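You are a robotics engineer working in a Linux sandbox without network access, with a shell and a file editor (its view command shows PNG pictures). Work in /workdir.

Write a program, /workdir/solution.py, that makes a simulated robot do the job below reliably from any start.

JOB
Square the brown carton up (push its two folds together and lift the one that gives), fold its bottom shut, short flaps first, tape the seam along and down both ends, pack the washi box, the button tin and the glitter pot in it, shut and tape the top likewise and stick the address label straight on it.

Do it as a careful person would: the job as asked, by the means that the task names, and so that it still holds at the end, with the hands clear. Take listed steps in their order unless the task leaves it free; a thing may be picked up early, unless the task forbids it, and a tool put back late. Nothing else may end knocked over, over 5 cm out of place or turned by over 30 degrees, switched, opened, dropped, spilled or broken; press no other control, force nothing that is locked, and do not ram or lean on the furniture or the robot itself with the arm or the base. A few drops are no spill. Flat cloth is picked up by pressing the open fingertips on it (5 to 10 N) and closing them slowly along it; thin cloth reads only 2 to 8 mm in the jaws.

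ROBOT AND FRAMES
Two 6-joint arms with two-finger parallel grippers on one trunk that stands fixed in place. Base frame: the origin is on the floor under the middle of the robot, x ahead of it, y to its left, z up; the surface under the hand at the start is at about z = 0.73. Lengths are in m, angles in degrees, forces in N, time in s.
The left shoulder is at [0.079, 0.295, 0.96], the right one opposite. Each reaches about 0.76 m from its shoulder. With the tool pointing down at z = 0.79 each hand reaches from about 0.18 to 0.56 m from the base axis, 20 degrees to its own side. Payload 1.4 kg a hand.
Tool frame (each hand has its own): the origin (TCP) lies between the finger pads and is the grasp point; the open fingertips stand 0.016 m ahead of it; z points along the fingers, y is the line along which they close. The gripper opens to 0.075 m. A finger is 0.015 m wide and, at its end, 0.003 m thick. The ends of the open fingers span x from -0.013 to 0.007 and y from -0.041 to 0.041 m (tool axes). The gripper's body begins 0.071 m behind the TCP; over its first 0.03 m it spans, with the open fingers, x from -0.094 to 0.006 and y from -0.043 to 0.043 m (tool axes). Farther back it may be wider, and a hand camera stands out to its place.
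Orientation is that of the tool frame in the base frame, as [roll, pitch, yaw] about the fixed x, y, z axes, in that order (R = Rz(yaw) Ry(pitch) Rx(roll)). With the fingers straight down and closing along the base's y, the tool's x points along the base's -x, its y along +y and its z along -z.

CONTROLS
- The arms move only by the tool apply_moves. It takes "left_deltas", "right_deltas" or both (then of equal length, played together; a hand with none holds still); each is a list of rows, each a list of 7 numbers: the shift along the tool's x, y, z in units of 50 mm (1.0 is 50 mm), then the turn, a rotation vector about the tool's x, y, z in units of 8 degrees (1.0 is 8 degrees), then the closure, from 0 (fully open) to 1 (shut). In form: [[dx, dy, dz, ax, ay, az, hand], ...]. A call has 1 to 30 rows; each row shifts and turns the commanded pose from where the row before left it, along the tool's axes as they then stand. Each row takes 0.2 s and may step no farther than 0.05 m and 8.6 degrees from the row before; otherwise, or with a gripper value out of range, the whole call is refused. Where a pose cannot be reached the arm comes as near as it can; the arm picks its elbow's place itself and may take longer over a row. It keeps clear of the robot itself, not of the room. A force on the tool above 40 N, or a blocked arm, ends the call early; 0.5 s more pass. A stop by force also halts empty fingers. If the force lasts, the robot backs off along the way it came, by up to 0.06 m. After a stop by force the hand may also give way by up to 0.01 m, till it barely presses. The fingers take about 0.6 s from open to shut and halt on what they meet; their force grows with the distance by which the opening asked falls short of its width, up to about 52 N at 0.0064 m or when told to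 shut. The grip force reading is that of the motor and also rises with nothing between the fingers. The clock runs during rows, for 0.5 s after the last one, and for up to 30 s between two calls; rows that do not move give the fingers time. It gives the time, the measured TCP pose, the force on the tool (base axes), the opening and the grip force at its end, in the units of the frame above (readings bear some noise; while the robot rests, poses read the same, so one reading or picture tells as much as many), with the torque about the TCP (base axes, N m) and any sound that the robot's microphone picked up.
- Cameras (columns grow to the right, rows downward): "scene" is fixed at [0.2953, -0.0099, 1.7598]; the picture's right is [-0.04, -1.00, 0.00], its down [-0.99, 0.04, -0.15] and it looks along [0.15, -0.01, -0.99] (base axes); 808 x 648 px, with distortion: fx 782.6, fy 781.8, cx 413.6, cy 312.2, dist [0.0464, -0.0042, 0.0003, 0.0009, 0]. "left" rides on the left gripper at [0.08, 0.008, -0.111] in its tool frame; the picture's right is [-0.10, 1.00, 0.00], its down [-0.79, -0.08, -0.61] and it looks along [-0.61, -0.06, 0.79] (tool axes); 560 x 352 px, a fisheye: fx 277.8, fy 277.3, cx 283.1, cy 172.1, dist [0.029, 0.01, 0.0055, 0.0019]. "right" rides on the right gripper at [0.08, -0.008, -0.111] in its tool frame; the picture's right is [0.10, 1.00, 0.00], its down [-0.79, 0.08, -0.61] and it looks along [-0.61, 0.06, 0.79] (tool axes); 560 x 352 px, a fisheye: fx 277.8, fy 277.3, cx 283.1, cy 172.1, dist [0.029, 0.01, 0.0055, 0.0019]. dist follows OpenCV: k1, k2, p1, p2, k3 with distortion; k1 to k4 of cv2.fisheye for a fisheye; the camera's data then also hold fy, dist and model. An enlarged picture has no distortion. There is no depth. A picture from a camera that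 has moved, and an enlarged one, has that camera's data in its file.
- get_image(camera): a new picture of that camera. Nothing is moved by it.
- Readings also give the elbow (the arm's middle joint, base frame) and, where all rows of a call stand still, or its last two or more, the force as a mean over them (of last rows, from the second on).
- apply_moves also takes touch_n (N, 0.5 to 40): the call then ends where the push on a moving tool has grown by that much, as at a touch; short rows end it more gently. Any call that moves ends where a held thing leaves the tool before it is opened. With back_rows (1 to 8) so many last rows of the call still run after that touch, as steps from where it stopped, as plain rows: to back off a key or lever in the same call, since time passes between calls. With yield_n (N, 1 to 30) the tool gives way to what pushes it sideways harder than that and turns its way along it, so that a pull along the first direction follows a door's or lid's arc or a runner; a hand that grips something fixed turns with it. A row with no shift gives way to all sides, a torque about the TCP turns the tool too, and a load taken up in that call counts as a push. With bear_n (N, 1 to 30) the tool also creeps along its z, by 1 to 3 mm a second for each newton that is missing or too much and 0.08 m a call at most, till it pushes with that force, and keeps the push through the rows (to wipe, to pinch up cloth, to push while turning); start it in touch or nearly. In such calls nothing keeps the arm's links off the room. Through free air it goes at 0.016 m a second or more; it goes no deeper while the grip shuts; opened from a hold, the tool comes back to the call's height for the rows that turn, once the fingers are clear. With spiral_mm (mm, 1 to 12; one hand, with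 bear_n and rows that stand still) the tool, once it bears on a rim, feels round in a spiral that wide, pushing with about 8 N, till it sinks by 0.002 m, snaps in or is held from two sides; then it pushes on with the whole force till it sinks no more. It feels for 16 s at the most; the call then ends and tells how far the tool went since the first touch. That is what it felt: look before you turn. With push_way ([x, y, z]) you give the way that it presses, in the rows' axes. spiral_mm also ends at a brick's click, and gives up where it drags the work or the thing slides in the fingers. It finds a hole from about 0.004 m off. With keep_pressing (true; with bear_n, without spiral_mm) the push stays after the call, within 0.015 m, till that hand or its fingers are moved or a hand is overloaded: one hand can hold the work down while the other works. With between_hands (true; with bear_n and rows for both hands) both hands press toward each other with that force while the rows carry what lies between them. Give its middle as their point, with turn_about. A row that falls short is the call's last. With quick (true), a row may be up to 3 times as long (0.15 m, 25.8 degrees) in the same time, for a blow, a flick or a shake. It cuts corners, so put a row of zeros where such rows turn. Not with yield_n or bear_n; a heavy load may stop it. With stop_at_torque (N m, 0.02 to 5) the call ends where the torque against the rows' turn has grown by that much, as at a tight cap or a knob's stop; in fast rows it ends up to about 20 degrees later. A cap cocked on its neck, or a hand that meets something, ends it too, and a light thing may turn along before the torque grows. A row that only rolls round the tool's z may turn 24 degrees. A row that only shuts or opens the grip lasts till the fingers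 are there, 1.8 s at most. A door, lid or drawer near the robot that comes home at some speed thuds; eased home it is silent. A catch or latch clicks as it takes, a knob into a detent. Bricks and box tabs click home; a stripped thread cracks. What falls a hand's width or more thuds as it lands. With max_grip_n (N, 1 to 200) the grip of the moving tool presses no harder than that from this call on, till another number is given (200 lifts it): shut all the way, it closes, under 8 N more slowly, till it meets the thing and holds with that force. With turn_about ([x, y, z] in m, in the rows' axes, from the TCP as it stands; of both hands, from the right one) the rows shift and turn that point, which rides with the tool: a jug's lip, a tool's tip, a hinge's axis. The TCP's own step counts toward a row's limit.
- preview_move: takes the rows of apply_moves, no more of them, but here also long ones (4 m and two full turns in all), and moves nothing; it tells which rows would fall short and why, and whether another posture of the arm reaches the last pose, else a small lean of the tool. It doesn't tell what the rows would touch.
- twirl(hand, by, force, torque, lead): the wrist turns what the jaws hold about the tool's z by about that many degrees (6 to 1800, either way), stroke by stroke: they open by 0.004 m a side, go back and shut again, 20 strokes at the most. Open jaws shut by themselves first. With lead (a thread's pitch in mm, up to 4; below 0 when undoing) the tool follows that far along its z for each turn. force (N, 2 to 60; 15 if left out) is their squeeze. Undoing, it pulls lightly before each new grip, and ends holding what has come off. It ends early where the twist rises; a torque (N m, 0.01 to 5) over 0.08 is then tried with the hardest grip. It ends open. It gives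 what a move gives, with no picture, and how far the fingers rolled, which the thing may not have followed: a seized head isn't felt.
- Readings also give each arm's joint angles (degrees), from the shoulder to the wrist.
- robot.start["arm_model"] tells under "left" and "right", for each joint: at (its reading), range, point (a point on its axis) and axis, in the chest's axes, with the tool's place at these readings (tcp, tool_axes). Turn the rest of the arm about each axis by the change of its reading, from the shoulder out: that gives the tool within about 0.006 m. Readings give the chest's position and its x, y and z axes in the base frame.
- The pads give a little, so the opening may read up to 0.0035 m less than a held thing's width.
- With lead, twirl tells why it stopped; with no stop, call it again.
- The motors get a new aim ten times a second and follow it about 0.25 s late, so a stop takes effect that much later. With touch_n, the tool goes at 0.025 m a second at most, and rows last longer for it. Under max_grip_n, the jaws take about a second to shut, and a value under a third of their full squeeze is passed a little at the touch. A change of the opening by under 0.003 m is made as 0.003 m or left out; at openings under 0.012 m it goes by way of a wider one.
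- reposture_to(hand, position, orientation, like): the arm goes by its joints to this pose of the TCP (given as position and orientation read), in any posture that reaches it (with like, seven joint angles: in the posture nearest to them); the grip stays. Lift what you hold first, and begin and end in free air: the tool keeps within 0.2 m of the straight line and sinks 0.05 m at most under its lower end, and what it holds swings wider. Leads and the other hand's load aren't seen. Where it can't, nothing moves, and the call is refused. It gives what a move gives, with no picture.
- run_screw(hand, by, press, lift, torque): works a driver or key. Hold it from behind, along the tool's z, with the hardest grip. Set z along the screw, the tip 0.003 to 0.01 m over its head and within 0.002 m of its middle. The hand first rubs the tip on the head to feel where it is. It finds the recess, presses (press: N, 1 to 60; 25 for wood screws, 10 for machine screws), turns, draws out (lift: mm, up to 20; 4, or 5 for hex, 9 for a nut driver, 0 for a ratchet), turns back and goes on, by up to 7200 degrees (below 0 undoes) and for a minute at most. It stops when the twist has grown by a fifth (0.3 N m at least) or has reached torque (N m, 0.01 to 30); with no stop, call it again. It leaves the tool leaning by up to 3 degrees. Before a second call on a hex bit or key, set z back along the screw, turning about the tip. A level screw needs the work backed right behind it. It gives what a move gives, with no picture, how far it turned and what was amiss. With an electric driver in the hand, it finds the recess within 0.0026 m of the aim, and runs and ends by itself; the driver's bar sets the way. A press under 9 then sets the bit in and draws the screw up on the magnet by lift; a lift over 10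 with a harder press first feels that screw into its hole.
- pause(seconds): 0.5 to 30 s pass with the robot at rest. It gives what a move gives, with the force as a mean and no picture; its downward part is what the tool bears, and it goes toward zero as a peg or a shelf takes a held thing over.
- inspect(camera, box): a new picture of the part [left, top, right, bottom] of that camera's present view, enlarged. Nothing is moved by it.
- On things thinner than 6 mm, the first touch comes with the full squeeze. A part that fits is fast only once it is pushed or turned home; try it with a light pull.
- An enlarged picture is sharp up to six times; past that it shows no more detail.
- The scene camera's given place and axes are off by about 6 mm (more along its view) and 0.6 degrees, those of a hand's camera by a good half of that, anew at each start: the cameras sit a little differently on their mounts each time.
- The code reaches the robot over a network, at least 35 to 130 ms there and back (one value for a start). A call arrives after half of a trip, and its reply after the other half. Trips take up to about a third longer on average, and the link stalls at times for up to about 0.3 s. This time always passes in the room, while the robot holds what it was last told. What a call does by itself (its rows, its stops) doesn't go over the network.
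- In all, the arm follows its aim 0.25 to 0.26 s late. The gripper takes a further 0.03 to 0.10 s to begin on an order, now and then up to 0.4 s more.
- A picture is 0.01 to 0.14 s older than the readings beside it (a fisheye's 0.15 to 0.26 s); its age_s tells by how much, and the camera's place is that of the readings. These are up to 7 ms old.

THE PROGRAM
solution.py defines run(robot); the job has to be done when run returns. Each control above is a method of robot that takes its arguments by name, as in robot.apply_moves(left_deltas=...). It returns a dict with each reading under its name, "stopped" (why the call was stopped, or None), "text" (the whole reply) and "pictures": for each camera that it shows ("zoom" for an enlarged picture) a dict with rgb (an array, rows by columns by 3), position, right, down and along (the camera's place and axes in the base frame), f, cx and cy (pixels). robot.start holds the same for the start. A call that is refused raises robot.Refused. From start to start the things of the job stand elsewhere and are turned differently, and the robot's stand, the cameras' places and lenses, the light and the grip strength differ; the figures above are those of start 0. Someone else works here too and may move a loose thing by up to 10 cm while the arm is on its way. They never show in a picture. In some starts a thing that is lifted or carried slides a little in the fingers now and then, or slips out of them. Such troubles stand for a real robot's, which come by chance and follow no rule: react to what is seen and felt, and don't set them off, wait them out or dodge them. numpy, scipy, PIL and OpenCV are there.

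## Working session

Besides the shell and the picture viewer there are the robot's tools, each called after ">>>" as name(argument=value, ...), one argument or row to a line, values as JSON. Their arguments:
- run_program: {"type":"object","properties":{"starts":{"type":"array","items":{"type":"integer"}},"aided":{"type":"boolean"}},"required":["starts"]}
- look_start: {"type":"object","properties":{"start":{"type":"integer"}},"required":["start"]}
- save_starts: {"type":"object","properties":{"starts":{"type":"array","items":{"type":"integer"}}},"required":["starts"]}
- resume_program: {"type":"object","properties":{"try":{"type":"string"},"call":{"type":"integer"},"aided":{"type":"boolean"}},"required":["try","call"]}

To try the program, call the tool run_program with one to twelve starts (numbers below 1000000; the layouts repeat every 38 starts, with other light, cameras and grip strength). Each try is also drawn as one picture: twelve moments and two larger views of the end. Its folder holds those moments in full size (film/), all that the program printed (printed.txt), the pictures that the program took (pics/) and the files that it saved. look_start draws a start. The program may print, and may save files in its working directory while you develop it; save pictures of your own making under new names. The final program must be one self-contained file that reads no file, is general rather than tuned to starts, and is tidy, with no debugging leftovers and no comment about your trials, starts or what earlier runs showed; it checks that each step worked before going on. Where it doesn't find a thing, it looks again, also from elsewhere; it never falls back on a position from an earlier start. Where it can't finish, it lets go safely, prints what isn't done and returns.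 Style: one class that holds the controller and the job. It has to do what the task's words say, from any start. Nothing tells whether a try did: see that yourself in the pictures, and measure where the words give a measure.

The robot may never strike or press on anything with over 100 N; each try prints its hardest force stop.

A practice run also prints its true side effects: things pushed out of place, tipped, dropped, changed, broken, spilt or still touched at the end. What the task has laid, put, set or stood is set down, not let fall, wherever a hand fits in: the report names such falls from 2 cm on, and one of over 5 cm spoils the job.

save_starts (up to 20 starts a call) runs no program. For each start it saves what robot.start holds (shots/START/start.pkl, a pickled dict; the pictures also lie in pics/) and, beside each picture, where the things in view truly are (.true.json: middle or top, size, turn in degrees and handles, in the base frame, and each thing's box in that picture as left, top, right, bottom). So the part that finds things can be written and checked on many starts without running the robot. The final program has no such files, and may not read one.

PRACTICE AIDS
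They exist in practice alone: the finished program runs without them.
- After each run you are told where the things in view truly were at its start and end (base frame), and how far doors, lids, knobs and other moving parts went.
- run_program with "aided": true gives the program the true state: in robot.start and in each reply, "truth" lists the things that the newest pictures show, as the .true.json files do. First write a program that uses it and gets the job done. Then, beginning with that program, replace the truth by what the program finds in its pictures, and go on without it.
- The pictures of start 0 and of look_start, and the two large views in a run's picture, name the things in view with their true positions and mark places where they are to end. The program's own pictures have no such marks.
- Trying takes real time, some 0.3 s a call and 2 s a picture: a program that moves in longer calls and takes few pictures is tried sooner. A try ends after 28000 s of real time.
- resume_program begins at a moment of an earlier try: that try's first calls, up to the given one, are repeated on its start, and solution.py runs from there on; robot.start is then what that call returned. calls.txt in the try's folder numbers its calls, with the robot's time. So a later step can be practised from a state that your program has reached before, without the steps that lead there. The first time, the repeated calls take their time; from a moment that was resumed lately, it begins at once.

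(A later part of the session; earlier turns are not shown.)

```bash
cd /workdir; wc -l src/*; cat src/40_carton.py
```

```text
   219 src/10_geo.py
    70 src/15_vis.py
   299 src/16_fit.py
   151 src/20_ctl.py
   132 src/30_see.py
   355 src/40_carton.py
   194 src/50_tape.py
   222 src/60_pack.py
   138 src/70_label.py
   147 src/80_job.py
  1927 total

    # The carton

    def plant(self, hand):
        """Lowers the fingertips in small steps till they lag behind their aim or bear on something."""
        least, free = np.inf, self.now[hand + '_contact_force'][2]
        for _ in range(16):
            self.shift(**{hand: -0.003 * Z})
            lag = self.lag(hand)[2]
            if lag - least > 0.004 or self.now[hand + '_contact_force'][2] > min(free, 4) + 13:
                return self.tip_of(hand)[2]
            least = min(least, lag + 0.001)
        raise InterruptedError('the fingertips did not meet the table')

    def fork(self):
        """Parts the right hand's fingers: the outer one is to push the fold, the inner one keeps it from climbing."""
        self.closure['right'], self.pivot['right'] = 1 - FORK / SPAN, FINGERTIP * Z - FORK / 2 * Y

    def catch_fold(self, spot, along):
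        """Pushes the right hand's fingertip from a spot against the fold. False where it passes over it."""
        axes = self.goal['right'][1]
        self.move(right=[self.reaching('right', spot - 0.01 * along + up * Z, axes) for up in (0.03, 0)])
        for _ in range(2):
            self.shift(right=0.005 * along)
            self.trim('right')
        slack = (self.tip_of('left') - self.tip_of('right')) @ along - 2 * (HALF_LENGTH + HALF_WIDTH)
        for step in (slack + 0.035, 0.01, 0.01, 0.01, 0.01, 0.01):
            self.shift(0.005, right=step * along)
            if self.lag('right') @ along < -0.015:
                return True
        return False

    def raise_fold(self, along, most):
        """Presses the folds together and lifts the right one.

        Returns 0 where the carton has opened, 1 where it stayed flat and -1 where the finger slipped over it."""
        def station(angle, force):
            raised = start['right'] + 0.16 * ((1 - cos(angle)) * along + (sin(angle) - sin(2)) * Z)
            return {'left': (*tip(start['left'], self.goal['left'][1]), -0.75 * force * along),
                    'right': (*self.reaching('right', raised, self.goal['right'][1]), force * along)}

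        start = {hand: self.tip_of(hand) - self.lag(hand) * Z for hand in HANDS}
        for angle, force in ((2, 10), (5, 12), (8, 0.8 * most), (9, most), (14, 16), (22, 13), (32, 9), (45, 5)):
            start['left'][2] += np.clip((self.now['left_contact_force'][2] - 11) / 4000, -0.001, 0.003)
            self.move(0.008, 3, **station(angle, force))
            apart = (self.lag('left') - self.lag('right')) @ along
            if apart < -0.03 and angle > 14:
                raise InterruptedError('the finger slipped off the half open carton')
            if not -0.03 < apart < 0.015:
                self.through([station(lower, 0) for lower in np.linspace(angle, 8, 3)], 0.012)
                return np.sign(apart)
        return 0

    def slide_flat(self, place):
        """Draws the flat carton to a place under two fingertips."""
        def station(middle, yaw, up):
            return {hand: tip(middle + turn(Z, yaw) @ [-0.03, along, 0] + up * Z, leaning(hand, 12, 18))
                    for hand, along in (('left', 0.04), ('right', -0.19))}

        middle, yaw = self.middle, self.yaw
        self.closure.update(left=SHUT, right=SHUT)
        self.swing(**station(middle, yaw, 0.16))
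        self.move(**station(middle, yaw, 0.035))
        self.trim(*HANDS)
        self.move(**station(middle, yaw, 0.022))
        depth = {hand: self.plant(hand) - TABLE for hand in HANDS}
        self.move(0.012, **{hand: [(*station(middle + (place - middle) * part, yaw * (1 - part), depth[hand])[hand], -9 * Z)
                                   for part in (0, 0.33, 0.67, 1)] for hand in HANDS})
        self.shift(0.012, **{hand: -self.lag(hand) * [1, 1, 0] for hand in HANDS})
        self.lift(0.12, *HANDS)

    def stop_fold(self, gap):
        """Plants the left fingertips a gap away from the carton's left fold. Returns how far across the carton they stand."""
        def pose(across, lean, forward, roll, up=0):
            return tip(self.at(across, HALF_LENGTH + gap, up), leaning('left', lean, forward, self.yaw) @ turn(Z, roll))

        def room(stance):
            position, axes = pose(*stance)
            tube = distance(balls(position, axes, SHUT), Block(self.at(0, gap, 0.16), self.yaw, (0.256, 0.23))) - HAND_BALLS[:, 3]
            free = min(clearance(position + aside * Y, axes, self.others('carton'), SHUT) + aside / 2 for aside in (0, 0.02))
            return (min(free, tube[6:].min() + 0.015, (margin('left', position, axes) - 3) / 300, 0.018)
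                    - abs(np.subtract(stance, (0, 32, 8, 0))) @ [0.04, 1e-4, 1e-4, 1e-4])

        stance = max(product((0, -0.025, 0.025), (24, 32, 40), (8, 20, 32), (0, -15, -30)), key=room)
        self.closure['left'] = SHUT
        self.swing(left=pose(*stance, 0.16))
        self.move(left=pose(*stance, 0.028))
        self.trim('left')
        self.shift(left=-0.01 * Z)
        self.plant('left')
        return stance[0]

    def open_tube(self, across):
        """Opens the flat carton half way, trying the fold at several heights. Returns where its lower right fold is."""
        spot, along, axes = self.at(across, -0.289, 0), turn(Z, self.yaw) @ Y, leaning('right', 20, 0, self.yaw)
        self.closure['right'] = SHUT
        self.swing(right=tip(spot + 0.16 * Z, axes))
        self.move(right=tip(spot + 0.028 * Z, axes))
        self.trim('right')
        self.shift(right=-0.014 * Z)
        spot[2] = self.plant('right') + 0.012 + 0.16 * sin(self.shear - 5) * (self.shear > 9)
        self.lift(0.04, 'right')
        self.fork()
        step = -0.0025
        for attempt in range(8):
            higher = self.raise_fold(along, min(19 + 2 * attempt, 25)) if self.catch_fold(spot, along) else -1
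            if not higher:
                return self.tip_of('right') - self.lag('right') - 0.16 * sin(45) * (Z - along)
            step = step if higher * step > 0 else higher * max(0.7 * abs(step), 0.001)
            spot[2] += step
        raise InterruptedError('the carton did not open')

    def square_up(self, gap):
        """Opens the carton into a tube and bends it past square, so that it springs back to nearly square."""
        def wall(angle):
            return 0.16 * (sin(angle) * Z - cos(angle) * along)

        def corner(angle, squeeze=0, press=0):
            part, lean = (np.interp(angle, [45, 85], ends) for ends in ([1, 0.94], [20, 32]))
            return (*self.reaching('right', hinge + part * wall(angle), leaning('right', lean, 5, self.yaw)),
                    squeeze * along - press * unit(wall(angle)))

        def on_top(angle, press=0, inboard=0.11, up=0):
            return (*tip(flat(hinge) + wall(angle) + inboard * along + (stop[2] + 0.007 + up) * Z, leaning('left', 34, 25, self.yaw)),
                    -press * unit(wall(angle)))

        along, across = turn(Z, self.yaw) @ Y, self.stop_fold(gap)
        stop = self.tip_of('left')
        if self.shear < 20:
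            hinge = self.open_tube(across)
        else:
            self.fork()
            hinge = self.at(across, gap - HALF_LENGTH - 0.008, -0.006)
            position, axes, _ = corner(self.shear)
            position = position - (gap + 0.012) * along
            self.swing(right=(position + 0.06 * Z, axes))
            self.trim('right')
            self.move(0.012, right=[(position, axes)] + [corner(angle, 4) for angle in np.linspace(self.shear, 58, 3)])
        self.move(0.012, right=[corner(58, 4), corner(72, 3, 1), corner(85, 1, 4), corner(95, 0, 5)])
        for _ in range(4):
            if self.now['right_contact_force'][2] < 9:
                hinge[2] -= 0.003
                self.move(right=corner(95, 0, 5))
        away = [(*tip(stop + aside * along + up * Z, self.goal['left'][1]), 0 * Z)
                for aside, up in ((0.01, 0.004), (0.024, 0.012), (0.03, 0.09), (0.05, 0.12))]
        self.move(0.02, left=away + [on_top(95, 0, 0.26, 0.03), on_top(95, up=0.03)])
        self.move(0.008, left=on_top(95, 10))
        stages = ((105, 10), (115, 9), (125, 6), (135, 3))
        self.move(0.012, left=[on_top(*stage) for stage in stages], right=[corner(angle, 0, 4) for angle, _ in stages])
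        self.wait(15)
        self.move(0.015, left=[on_top(angle, 3) for angle in (120, 105, 92)], right=[corner(angle, 0, 3) for angle in (120, 105, 92)])
        self.move(0.015, left=on_top(90, up=0.05), right=(corner(88)[0] + 0.05 * Z, *corner(88)[1:]))
        self.pivot['right'] = FINGERTIP * Z

    def stand_up(self):
        """Takes the lying tube by its upper flap and rears it onto its far end."""
        def held(crease, pitch, yaw=0):
            axes = axes_from(turn(Z, yaw) @ turn(Y, pitch) @ X, -turn(Z, yaw) @ Y)
            return crease - 0.05 * axes[:, 2], axes

        def reared(angle):
            return self.place - HALF_WIDTH * X + turn(Y, angle) @ [-FLAP - WALL - 0.004, 0, 0.16]

        crease, yaw = self.at(-WALL / 2, -0.16 * cos(self.shear), 0.16 * sin(self.shear) + 0.004), self.yaw
        ahead, axes = turn(Z, yaw) @ X, held(crease, 28, yaw)[1]
        mouth = crease - 0.047 * ahead + 0.01 * Z
        self.closure['right'] = OPEN
        steep = held(crease, np.interp(crease[0], [0.35, 0.41], [45, 28]), yaw)[1]
        self.swing(right=(mouth - 0.065 * ahead + 0.1 * Z, steep))
        self.move(right=(mouth - 0.065 * ahead + 0.005 * Z, steep))
        self.trim('right')
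        self.move(0.012, right=(mouth, axes))
        self.grip(20, right=SHUT)
        try:
            self.move(0.015, right=[held(crease + 0.05 * Z - 0.03 * ahead, 42, yaw)] + [
                held(reared(angle), pitch) for angle, pitch in ((30, 55), (45, 68), (60, 80), (75, 82), (90, 82))])
        finally:
            self.grip(right=0.5)
            self.shift(right=-0.065 * self.goal['right'][1][:, 2])

    def clasp(self, axle, yaw, reach, force=0):
        """Poses of both hands, their fingertips facing each other along an axle."""
        along = turn(Z, yaw) @ Y
        axes = {hand: leaning(hand, 40, 12, 0.8 * yaw) if SIDE[hand] * yaw > 0
                else leaning(hand, 40 + 0.15 * abs(yaw), 12 + 0.45 * abs(yaw)) for hand in HANDS}
        return {hand: (*tip(axle + SIDE[hand] * reach * along, axes[hand]), -SIDE[hand] * force * along) for hand in HANDS}

    def through(self, stations, step=0.02):
        return self.move(step, **{hand: [station[hand] for station in stations] for hand in HANDS})

    def turn_over(self):
        """Lifts the carton between the fingertips so that its bottom swings down, and rolls it onto the table.

        Where no tape shows on top, an earlier go has left the carton on its side."""
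        def held(ahead, height, reach=HALF_LENGTH, force=12):
            return self.clasp(landing + ahead * X + height * Z, 0, reach, force)

        upended = self.taped_share(self.find_carton(UPENDED), 0.015, 1.8 * HALF_LENGTH) > 0.5
        axle = self.at(-0.018, 0, -0.087) if upended else self.at(0.003, 0, -0.1)
        landing = np.array([self.place[0], -0.34, TABLE])
        self.closure.update(left=SHUT, right=SHUT)
        self.swing(**self.clasp(axle + 0.135 * Z, self.yaw, HALF_LENGTH + 0.05))
        self.move(**self.clasp(axle, self.yaw, HALF_LENGTH + 0.03))
        self.trim(*HANDS)
        self.through([self.clasp(axle + up * Z, self.yaw, HALF_LENGTH, force) for up, force in ((0, 0), (0, 12), (0.085, 12))], 0.008)
        self.through([held(-0.08, 0.175), held(-0.085, 0.153)], 0.012)
        self.wait(1.5)
        self.through([held(-0.045, 0.131), held(-0.005, 0.106), held(0.018, 0.082), held(0.018, 0.082, force=0)], 0.008)
        self.expect_carton(landing)
        self.through([held(0.018, 0.084, HALF_LENGTH + 0.035, 0), held(0.018, 0.21, HALF_LENGTH + 0.05, 0)])

    def slide(self, place, by):
        """Takes the standing carton between the fingertips, draws it to a place and turns it.

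        Returns the angle by which it was turned, which the reach of the arms may keep below the one asked."""
        grip = wrap(self.yaw + np.clip(by, -16, 16), 90) - np.clip(by, -16, 16)
        half = HALF_LENGTH if abs(wrap(grip - self.yaw, 180)) < 45 else HALF_WIDTH
        by = np.clip(grip + by, -48, 48) - grip
        middle, clear = self.middle - 0.028 * Z, 0.065 + 0.045 * cos(self.flaps.min())
        way = (place - middle) * [1, 1, 0]
        self.closure.update(left=SHUT, right=SHUT)
        self.swing(**self.clasp(middle + clear * Z, grip, half + 0.035))
        self.move(**self.clasp(middle, grip, half + 0.028))
        self.trim(*HANDS)
        self.move(0.012, **self.clasp(middle, grip, half - 0.01))
        self.through([self.clasp(middle + way * part, grip + by * part, half - 0.01) for part in np.linspace(0.2, 1, 5)]
                     + [self.clasp(middle + way, grip + by, half + 0.025)], 0.012)
        self.expect_carton(place)
        self.move(**self.clasp(middle + way + clear * Z, grip + by, half + 0.03))
        return by

    def arrange(self, place, by):
        """Brings the standing carton to a place and turns it by an angle, in as many goes as it takes."""
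        for _ in range(8):
            if abs(by) < 8 and np.linalg.norm((self.middle - place)[:2]) < 0.022:
                return
            before = self.yaw
            asked = self.slide(place, by)
            self.find_carton()
            by -= asked + wrap(self.yaw - before - asked, 180)
        raise RuntimeError('the carton could not be brought into place')

    def at(self, across, along, up):
        """A point given from the middle of the carton's rim, or of its lower wall while it lies."""
        return self.middle + turn(Z, self.yaw) @ [across, along, up]

    def spread_long_flaps(self):
        """Bends the long flaps a little outward, so that the short ones pass between them."""
        def station(across, up):
            return {'left': tip(self.at(-across, 0.03, up), leaning('left', 38, 0, self.yaw)),
                    'right': tip(self.at(across, 0.03, up), leaning('right', 30, 25, self.yaw))}

        self.closure.update(left=SHUT, right=SHUT)
        self.swing(left=tip(self.at(-0.055, 0.11, 0.12), leaning('left', 38, 0)),
                   right=tip(self.at(0.04, -0.08, 0.12), leaning('right', 30, 25)))
        self.through([station(0.05, 0.11), station(0.05, 0.06)])
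        self.through([station(0.106, 0.06), station(0.05, 0.06), station(0.05, 0.11)], 0.012)

    def fold_lone_flap(self, hand, other):
        """Bends one short flap in, while the other hand backs the carton's opposite end."""
        def station(angle, radius, out, up):
            points = {hand: (0.111 - radius * sin(angle), radius * cos(angle)), other: (HALF_LENGTH + out, up)}
            return {name: tip(self.at(0, SIDE[name] * along, height), leaning(name, 32, 15)) for name, (along, height) in points.items()}

        self.closure.update(left=SHUT, right=SHUT)
        self.swing(**station(-30, 0.11, 0.04, 0.09))
        self.move(**station(-35, 0.06, 0.03, -0.018))
        self.trim(*HANDS)
        self.through([station(angle, 0.06, np.interp(angle, [-20, 10, 100], [0.01, -0.006, 0.006]), -0.018) for angle in range(-20, 116, 15)], 0.012)
        self.wait(5)
        self.through([station(70, 0.06, 0.03, -0.018), station(20, 0.12, 0.04, 0.1)])

    def fold_short_flaps(self):
        """Bends the short flaps in with the inner fingers; those of the bottom so far that they spring back to level."""
        def station(angle, further=0):
            radius = further + np.interp(angle, [40, 90, 150], [0.06, 0.05, 0.06])
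            axes = {hand: leaning(hand, np.interp(angle, [90, 150], [28, 16]), 15, self.yaw) for hand in HANDS}
            return {hand: (*tip(self.at(0, SIDE[hand] * (0.111 - radius * sin(angle)), radius * cos(angle))
                                + SIDE[hand] * SPAN / 2 * axes[hand][:, 1], axes[hand]), 0 * Z) for hand in HANDS}

        deepest = 151 if self.level == UPENDED else 115
        self.closure.update(left=OPEN, right=OPEN)
        self.swing(**station(-20, 0.06))
        self.move(**station(-30))
        self.trim(*HANDS)
        self.through([station(angle) for angle in range(-20, 41, 15)], 0.012)
        if (self.lag('left') - self.lag('right')) @ turn(Z, self.yaw) @ Y > 0.05:
            self.through([station(-30), station(-20, 0.06)])
            raise InterruptedError('the short flaps are jammed')
        self.through([station(angle) for angle in np.linspace(55, deepest, 7)], 0.012)
        self.urge(*HANDS)
        self.wait(10)
        self.through([station(angle) for angle in np.linspace(deepest, 40, 5)] + [station(20, 0.07)])

    def near_flap(self, angle, radius=0.066, force=0, lean=0):
        """Pose and push of the left hand on the near long flap."""
        return (*tip(self.at(radius * sin(angle) - 0.086, 0.058, radius * cos(angle)), leaning('left', 32, lean, self.yaw)),
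                force * turn(Z, self.yaw) @ [cos(angle), 0, -sin(angle)])

    def far_flap(self, angle, radius=0.06, force=0):
        """Pose and push of the right hand on the far long flap."""
        axes = leaning('right', 35, np.interp(angle, [20, 90], [24, 10]), self.yaw)
        return (*tip(self.at(0.086 - radius * sin(angle), 0.03, radius * cos(angle)), axes),
                force * turn(Z, self.yaw) @ [-cos(angle), 0, -sin(angle)])

    def pull_far_flap(self, press):
        """Draws the far flap in and down as hard as it takes, while the left hand presses on the carton and backs it."""
        ahead, pull = turn(Z, self.yaw) @ X, 3
        for angle, force in ((15, 1), (30, 3), (35, 3), (42, 3), (50, 4), (62, 5), (76, 6), (92, 9)):
            position, axes, push = self.far_flap(angle, np.interp(angle, [30, 50], [0.06, 0.05]), force)
            push -= pull * min(1.4 * cos(angle), 1) * ahead
            self.move(0.012, left=(*self.goal['left'], -0.6 * flat(push) - press * Z), right=(position, axes, push))
            pull = np.clip(pull + 250 * self.lag('right') @ ahead, 0, 12)

    def fold_near_flap_first(self):
        """The right hand holds the short flaps down till the near flap covers them, then fetches the far one."""
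        near, far = self.near_flap, self.far_flap
        bar, ahead = slanting('right', 50, 10, self.yaw), turn(Z, self.yaw) @ X
        self.swing(left=near(-21, 0.14), right=tip(self.at(0.03, 0.052, 0.12), bar))
        self.trim(*HANDS)
        self.move(0.015, left=near(-28, 0.085), right=tip(self.at(0.034, 0.052, -0.022), bar))
        self.move(0.008, left=[near(-19, 0.061), near(-6, 0.052), near(20, 0.05), near(56, 0.056)],
                  right=[(*self.goal['right'], -force * ahead) for force in (0, 0, 1, 2)])
        self.move(right=(*tip(self.at(0.04, 0, 0.12), bar), 0 * Z))
        self.swing(right=far(0, 0.13))
        self.move(right=[far(-18, 0.12), far(-36, 0.072), far(-18)])
        self.move(0.008, left=[near(60, 0.062, 2), near(68, force=4), near(78, force=6), near(92, force=9)],
                  right=[far(-6, force=2), far(0, force=3), far(0, force=2), far(-3)])
        position, axes, push = near(92, 0.06, 13, 28)
        self.move(0.008, left=(position + np.clip(self.lag('left')[2], -0.01, 0.014) * Z, axes, push))
        self.pull_far_flap(15)

    def fold_far_flap_first(self):
        """The sloping backs of the left fingers tilt the near flap and back the carton while the far flap is folded."""
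        near, far = self.near_flap, self.far_flap
        self.swing(left=near(-21, 0.14), right=far(-18, 0.12))
        self.move(left=near(-33, 0.085), right=far(-36, 0.072))
        self.trim(*HANDS)
        if self.flaps[3] > 35:
            self.move(0.012, right=[far(50), far(92, 0.05, 12)])
            self.move(0.008, left=[near(-19, 0.061), near(-6, 0.052)])
        else:
            self.move(0.008, left=[near(-50, 0.047), near(-105, 0.036), near(-125, 0.016)], right=[far(-20), far(-12), far(0)])
            self.pull_far_flap(3)
        self.move(0.008, left=[near(30, 0.04), near(56, 0.056, 2), near(74, 0.06, 5), near(92, 0.06, 9)])

    def fold_long_flaps(self):
        """The goods keep the top's short flaps from being bent far, so that they stand up and need holding down."""
        self.closure.update(left=SHUT, right=SHUT)
        if self.level == UPRIGHT and self.flaps[2] < 35 and self.flaps[3] < 12:
            self.fold_near_flap_first()
        else:
            self.fold_far_flap_first()
        self.wait(10)
        self.move(left=self.near_flap(25, 0.1, lean=15), right=self.far_flap(20, 0.11))
```

```bash
cd /workdir; cat src/20_ctl.py; cat src/80_job.py; cat tmp/m.py; cat tmp/full.py; cat dev/mk2.sh
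```

```text
class Packer:
    """Drives both arms through the job. A move that is stopped raises InterruptedError,
    and a step that cannot be finished RuntimeError."""

    def __init__(self, robot):
        self.robot = robot
        self.now = robot.start
        self.aim = {hand: self.pose(hand) for hand in HANDS}
        self.closure = {hand: OPEN for hand in HANDS}
        self.goal = dict(self.aim)
        self.sag = {hand: (np.zeros(3), np.eye(3)) for hand in HANDS}
        self.push = {hand: np.zeros(3) for hand in HANDS}
        self.pivot = {hand: FINGERTIP * Z for hand in HANDS}
        self.load = {hand: (np.zeros(3), np.zeros(3)) for hand in HANDS}
        self.adrift = set()
        self.hold = self.gun_home = self.laid_label = None
        self.label_pressed = False
        self.things, self.wood, self.taken_from = {}, {}, {}
        self.eye_error = np.zeros(3)
        self.track = self.steer = 0

    # Moving

    def pose(self, hand):
        axes = Rotation.from_euler('xyz', self.now[hand + '_orientation'], degrees=True).as_matrix()
        return np.array(self.now[hand + '_position'], float), axes

    def tip_of(self, hand):
        position, axes = self.pose(hand)
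        return position + axes @ self.pivot[hand]

    def reaching(self, hand, point, axes):
        """The pose that puts the hand's working point at a point."""
        return point - axes @ self.pivot[hand], axes

    def play(self, poses, **limits):
        count = max(map(len, poses.values()), default=0)
        for first in range(0, count, 30):
            deltas = {}
            for hand, way in poses.items():
                rows = deltas[hand + '_deltas'] = []
                for position, axes in way[first:first + 30]:
                    at, facing = self.aim[hand]
                    rows.append([*(facing.T @ (position - at) / 0.05).tolist(),
                                 *(turn_vector(facing.T @ axes) / 8).tolist(), float(self.closure[hand])])
                    self.aim[hand] = position, axes
            self.now = self.robot.apply_moves(**deltas, **limits)
            shortfalls = [text for key, text in self.now.items() if ' hand out' in key]
            self.adrift.update(HANDS if shortfalls or self.now['stopped'] else ())
            if self.now['stopped'] or any(count > 1 or 'short by 0.0 m' not in text for text in shortfalls):
                for hand in poses:
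                    self.aim[hand] = self.goal[hand] = self.pose(hand)
                raise InterruptedError(self.now['stopped'] or 'a pose was out of reach')

    def move(self, step=0.03, degrees=7, **ways):
        """Takes each named hand straight through a pose or a list of poses, in step with the other.

        A pose may carry a third item, the force with which the hand pushes from there on."""
        ways = {hand: way if isinstance(way, list) else [way] for hand, way in ways.items()}
        poses = {hand: [self.aim[hand]] for hand in ways}
        for index in range(max(map(len, ways.values()), default=0)):
            legs = {}
            for hand, way in ways.items():
                position, axes, *push = way[min(index, len(way) - 1)]
                self.push[hand] = push[0] if push else self.push[hand]
                self.goal[hand] = position, axes = eased(hand, position, axes, self.pivot[hand])
                droop, twist = self.sag[hand]
                position, axes = eased(hand, position + droop, twist @ axes, self.pivot[hand])
                position, axes = pushing(hand, position, axes, [(self.pivot[hand], self.push[hand]), self.load[hand]])
                at, facing = poses[hand][-1]
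                legs[hand] = at, facing, position - at, turn_vector(facing.T @ axes)
            count = max(1, *(int(np.ceil(max(np.linalg.norm(shift) / step, np.linalg.norm(roll) / degrees) - 1e-6))
                             for _, _, shift, roll in legs.values()))
            for hand, (at, facing, shift, roll) in legs.items():
                poses[hand] += [(at + part * shift, facing @ Rotation.from_rotvec(part * roll, degrees=True).as_matrix())
                                for part in np.arange(1, count + 1) / count]
        self.play({hand: way[1:] for hand, way in poses.items()})

    def swing(self, **goals):
        """Takes each named hand to a pose by its joints, through free air."""
        ends = {}
        for hand, goal in goals.items():
            self.sag[hand], self.push[hand] = (np.zeros(3), np.eye(3)), np.zeros(3)
            self.goal[hand] = eased(hand, *goal[:2], self.pivot[hand])
            end = pushing(hand, *self.goal[hand], [self.load[hand]])
            ends[hand] = np.clip(joints(hand, *self.aim[hand])[0], *JOINT_RANGE.T), joints(hand, *end)[0]
        for count in range(1, 200):
            poses = {hand: [self.aim[hand]] + swept(hand, *ends[hand], count) for hand in ends}
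            if all(np.linalg.norm(p[0] - q[0]) < 0.045 and np.linalg.norm(turn_vector(p[1].T @ q[1])) < 8.3
                   for way in poses.values() for p, q in zip(way, way[1:])):
                break
        self.play({hand: way[1:] for hand, way in poses.items()})

    def shift(self, step=0.03, **shifts):
        self.move(step, **{hand: (self.goal[hand][0] + by, self.goal[hand][1]) for hand, by in shifts.items()})

    def lift(self, height, *hands):
        """Ends the hands' push and raises them."""
        self.push.update({hand: np.zeros(3) for hand in hands})
        self.shift(**{hand: height * Z for hand in hands})

    def lag(self, hand):
        """How far the working point is off its goal."""
        position, axes = self.goal[hand]
        return self.tip_of(hand) - position - axes @ self.pivot[hand]

    def trim(self, *hands):
        """Measures how far the soft arms hang off their goal in free air, and allows for it from here on."""
        for hand in hands:
            (position, axes), (wanted, facing), (droop, twist) = self.pose(hand), self.goal[hand], self.sag[hand]
            self.sag[hand] = droop + 0.8 * (wanted - position), twist @ Rotation.from_rotvec(
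                0.8 * turn_vector(facing @ axes.T), degrees=True).as_matrix()
        self.move(**{hand: self.goal[hand] for hand in hands})

    def urge(self, *hands):
        """Has the hands push harder, so that they make up their lag against something springy."""
        self.move(0.008, **{hand: (*self.goal[hand], self.push[hand] - 280 * self.lag(hand).clip(-0.018, 0.018)) for hand in hands})

    def grip(self, force=200, **closures):
        """Works the fingers. Where that is stopped, they do not stay closed on anything."""
        wider = {hand: min(closure, self.closure[hand]) for hand, closure in closures.items()}
        self.closure.update(closures)
        try:
            self.play({hand: [self.aim[hand]] for hand in closures}, max_grip_n=force)
        except InterruptedError:
            self.closure.update(wider)
            self.play({hand: [self.aim[hand]] for hand in closures})
            raise

    def wait(self, seconds):
        self.now = self.robot.pause(seconds=seconds)

    def park(self, *hands):
        """Takes the hands up and aside, out of the scene camera's view."""
        away = {hand: PARKED[hand] for hand in hands or HANDS if not self.parked(hand)}
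        if away:
            self.swing(**away)
        for hand in sorted(self.adrift.intersection(hands or HANDS)):
            self.realign(hand)

    def parked(self, hand):
        return np.linalg.norm(self.goal[hand][0] - PARKED[hand][0]) < 0.001

    def realign(self, hand):
        """Gives a parked hand its pose outright: after a stop it is only roughly known where it aims."""
        self.aim[hand] = position, axes = PARKED[hand]
        self.adrift.remove(hand)
        self.now = self.robot.reposture_to(hand=hand, position=position.tolist(), like=list(self.now[hand + '_joint angles']),
                                           orientation=Rotation.from_matrix(axes).as_euler('xyz', degrees=True).tolist())

    # The job

    def recover(self):
        """Draws the hands back after a stop, and puts down what they still carry."""
        for height in (0.06, 0.04, 0.02, 0):
            self.sag = {hand: (np.zeros(3), np.eye(3)) for hand in HANDS}
            try:
                self.lift(height, *(hand for hand in HANDS if not self.parked(hand)))
                if self.hold is not None and self.now['right_opening'] > 0.01:
                    self.swing(right=self.gun_grasp(self.gun_rest, self.hold, 0.1))
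                    self.lay_gun(self.gun_rest)
                self.hold, self.pivot['right'], self.load['right'] = None, FINGERTIP * Z, (0 * Z, 0 * Z)
                for hand, (position, axes) in list(self.taken_from.items()):
                    if self.now[hand + '_opening'] > 0.01:
                        self.travel(hand, position + 0.06 * Z, axes)
                        self.set_down(hand, (position, axes))
                self.taken_from.clear()
                self.rise(*HANDS)
                return self.park()
            except (InterruptedError, self.robot.Refused):
                continue

    def insist(self, what, step, done, tries=4):
        """Repeats a step till a look shows that it has worked."""
        for _ in range(tries):
            try:
                step()
            except InterruptedError:
                self.recover()
            if done():
                return
        raise RuntimeError(f'{what} did not work')

    def find_goods(self):
        """Looks where the feeder and the goods that are not yet packed are."""
        self.find_label()
        for name in GOODS.keys() & self.things.keys():
            self.find_thing(name)

    def prepare(self):
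        """Looks the table over, chooses the work place and clears the tape gun from it."""
        self.survey()
        self.gun = self.gun_rest = gun_at(np.clip(self.edge + 0.07, 0.3, 0.4), -0.65, 24)
        self.label = np.array([self.edge + 0.27, 0.2, LABEL_HEIGHT]), 0
        self.find_label()
        mat = feeder_parts(*self.label)[0]
        self.things.update({name: Block(mat.top + size[2] * Z, 0, size) for name, size in GOODS.items()},
                           carton=Block(np.array([self.edge + 0.18, -0.24, TABLE]), 0, (0, 0, 0)))
        self.find_carton(LYING)
        self.calibrate()
        self.find_goods()
        nearest = min(self.things[name].top[1] - np.hypot(*self.things[name].size[:2]) / 2 for name in (*GOODS, 'feeder'))
        front = np.array([self.edge, np.clip(nearest - 0.19, -0.21, -0.15), TABLE])
        self.place = np.r_[np.clip(min(max(self.edge + 0.15, 0.435), self.edge + distance(front, self.things['leaflet']) - 0.2), 0.405, 0.47), front[1:]]
        self.bring_gun(self.gun_rest)

    def work_on_carton(self, what, step, done, *levels):
        """Repeats a step till a look at the carton shows that it has worked."""
        if not done():
            self.insist(what, step, lambda: self.find_carton(*levels) and done(), 7)

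    def open_carton(self):
        def attempt():
            for _ in range(3):
                if self.shear < 20 and (np.linalg.norm(self.middle - place) > 0.025 or abs(self.yaw) > 10):
                    self.slide_flat(place)
                    self.find_carton()
            self.square_up(next(gaps))

        place = np.r_[min(max(self.edge + 0.08, 0.415), self.place[0]), self.place[1:]]
        gaps = iter((0.018, 0.027, 0.014, 0.033) * 2)
        self.find_carton()
        self.work_on_carton('squaring the carton', attempt, lambda: self.shear > 75)
        self.work_on_carton('standing the carton up', self.stand_up, lambda: self.level == UPENDED, LYING, UPENDED)

    def fold(self):
        def squarely(step):
            if abs(self.yaw - 8) > 17 or np.linalg.norm((self.middle - self.place)[:2]) > 0.035:
                self.arrange(self.place, 8 - self.yaw)
            step()

        def short_flaps():
            if self.flaps[2:].max() > next(limits, -4):
                self.spread_long_flaps()
                self.find_carton()
            if np.ptp(self.flaps[:2]) > 25:
                self.fold_lone_flap(*(HANDS[flap] for flap in np.argsort(self.flaps[:2])))
            else:
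                squarely(self.fold_short_flaps)

        limits = iter([1 if self.level == UPRIGHT else 5])
        self.work_on_carton('folding the short flaps', lambda: squarely(short_flaps), lambda: self.flaps[:2].min() > 45)
        self.work_on_carton('folding the long flaps', lambda: squarely(self.fold_long_flaps), lambda: self.flaps[2:].min() > 35)

    def tape(self):
        """Tapes the seam from each end in turn. Where the tape does not take, the roller is run a little to either side."""
        def attempt():
            self.bring_gun(self.gun_rest)
            self.find_carton()
            self.fold()
            self.arrange(self.place, wrap(HEADING - self.yaw, 180))
            self.track = track + next(asides)
            self.tape_half()

        for by in (0, -180):
            self.arrange(self.place, wrap(HEADING - self.yaw, 180) + by)
            track, asides = self.track, iter((0, 0, 0.012, -0.012, 0, 0.024, -0.024, 0))
            self.insist('taping', attempt, self.half_taped, 8)

    def close_bottom(self):
        self.fold()
        self.tape()

    def turn_carton_over(self):
        self.arrange(self.place, wrap(HEADING - self.yaw, 180))
        self.work_on_carton('turning the carton over', self.turn_over, lambda: self.flaps[2:].max() < 35, UPENDED, UPRIGHT)
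        self.level = UPRIGHT

    def pack_goods(self):
        """Packs the goods in their order, but those within reach before one that lies behind them."""
        while rest := [name for name in GOODS if name in self.things]:
            self.find_goods()
            self.pack(next((name for name in rest if self.best_reach(name, self.things[name])[0] >= 1), rest[-1]))

    def close_top(self):
        self.find_carton()
        self.arrange(self.place, wrap(HEADING - self.yaw, 180))
        self.fold()
        self.tape()

    def put_gun_back(self):
        self.find_carton()
        self.arrange(self.place, 0)
        self.bring_gun(self.gun_home)

    def work(self):
        steps = [self.prepare, self.open_carton, self.close_bottom, self.turn_carton_over, self.pack_goods, self.close_top,
                 self.stick_label, self.put_gun_back]
        try:
            while steps:
                steps[0]()
                steps.pop(0)
            self.park()
        except (RuntimeError, InterruptedError, self.robot.Refused) as trouble:
            print(f'Stopped because {trouble}. Not done:', ', '.join(step.__name__.replace('_', ' ') for step in steps))
            self.recover()
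B=lambda b:[lambda:b.find_carton(UPENDED),'fold']
def run(robot):
    resume(robot,{('112_start168',122):B,('112_start163',124):B,('106_start118',159):B,('112_start167',479):'find_carton fold'})
def run(robot):
    b=Dev(robot);b.go(*b.onward('prepare'))
#!/bin/bash
cd /workdir; cat src/[1-8]*.py dev/wrap.py - > solution.py; python3 dev/dry2.py
```

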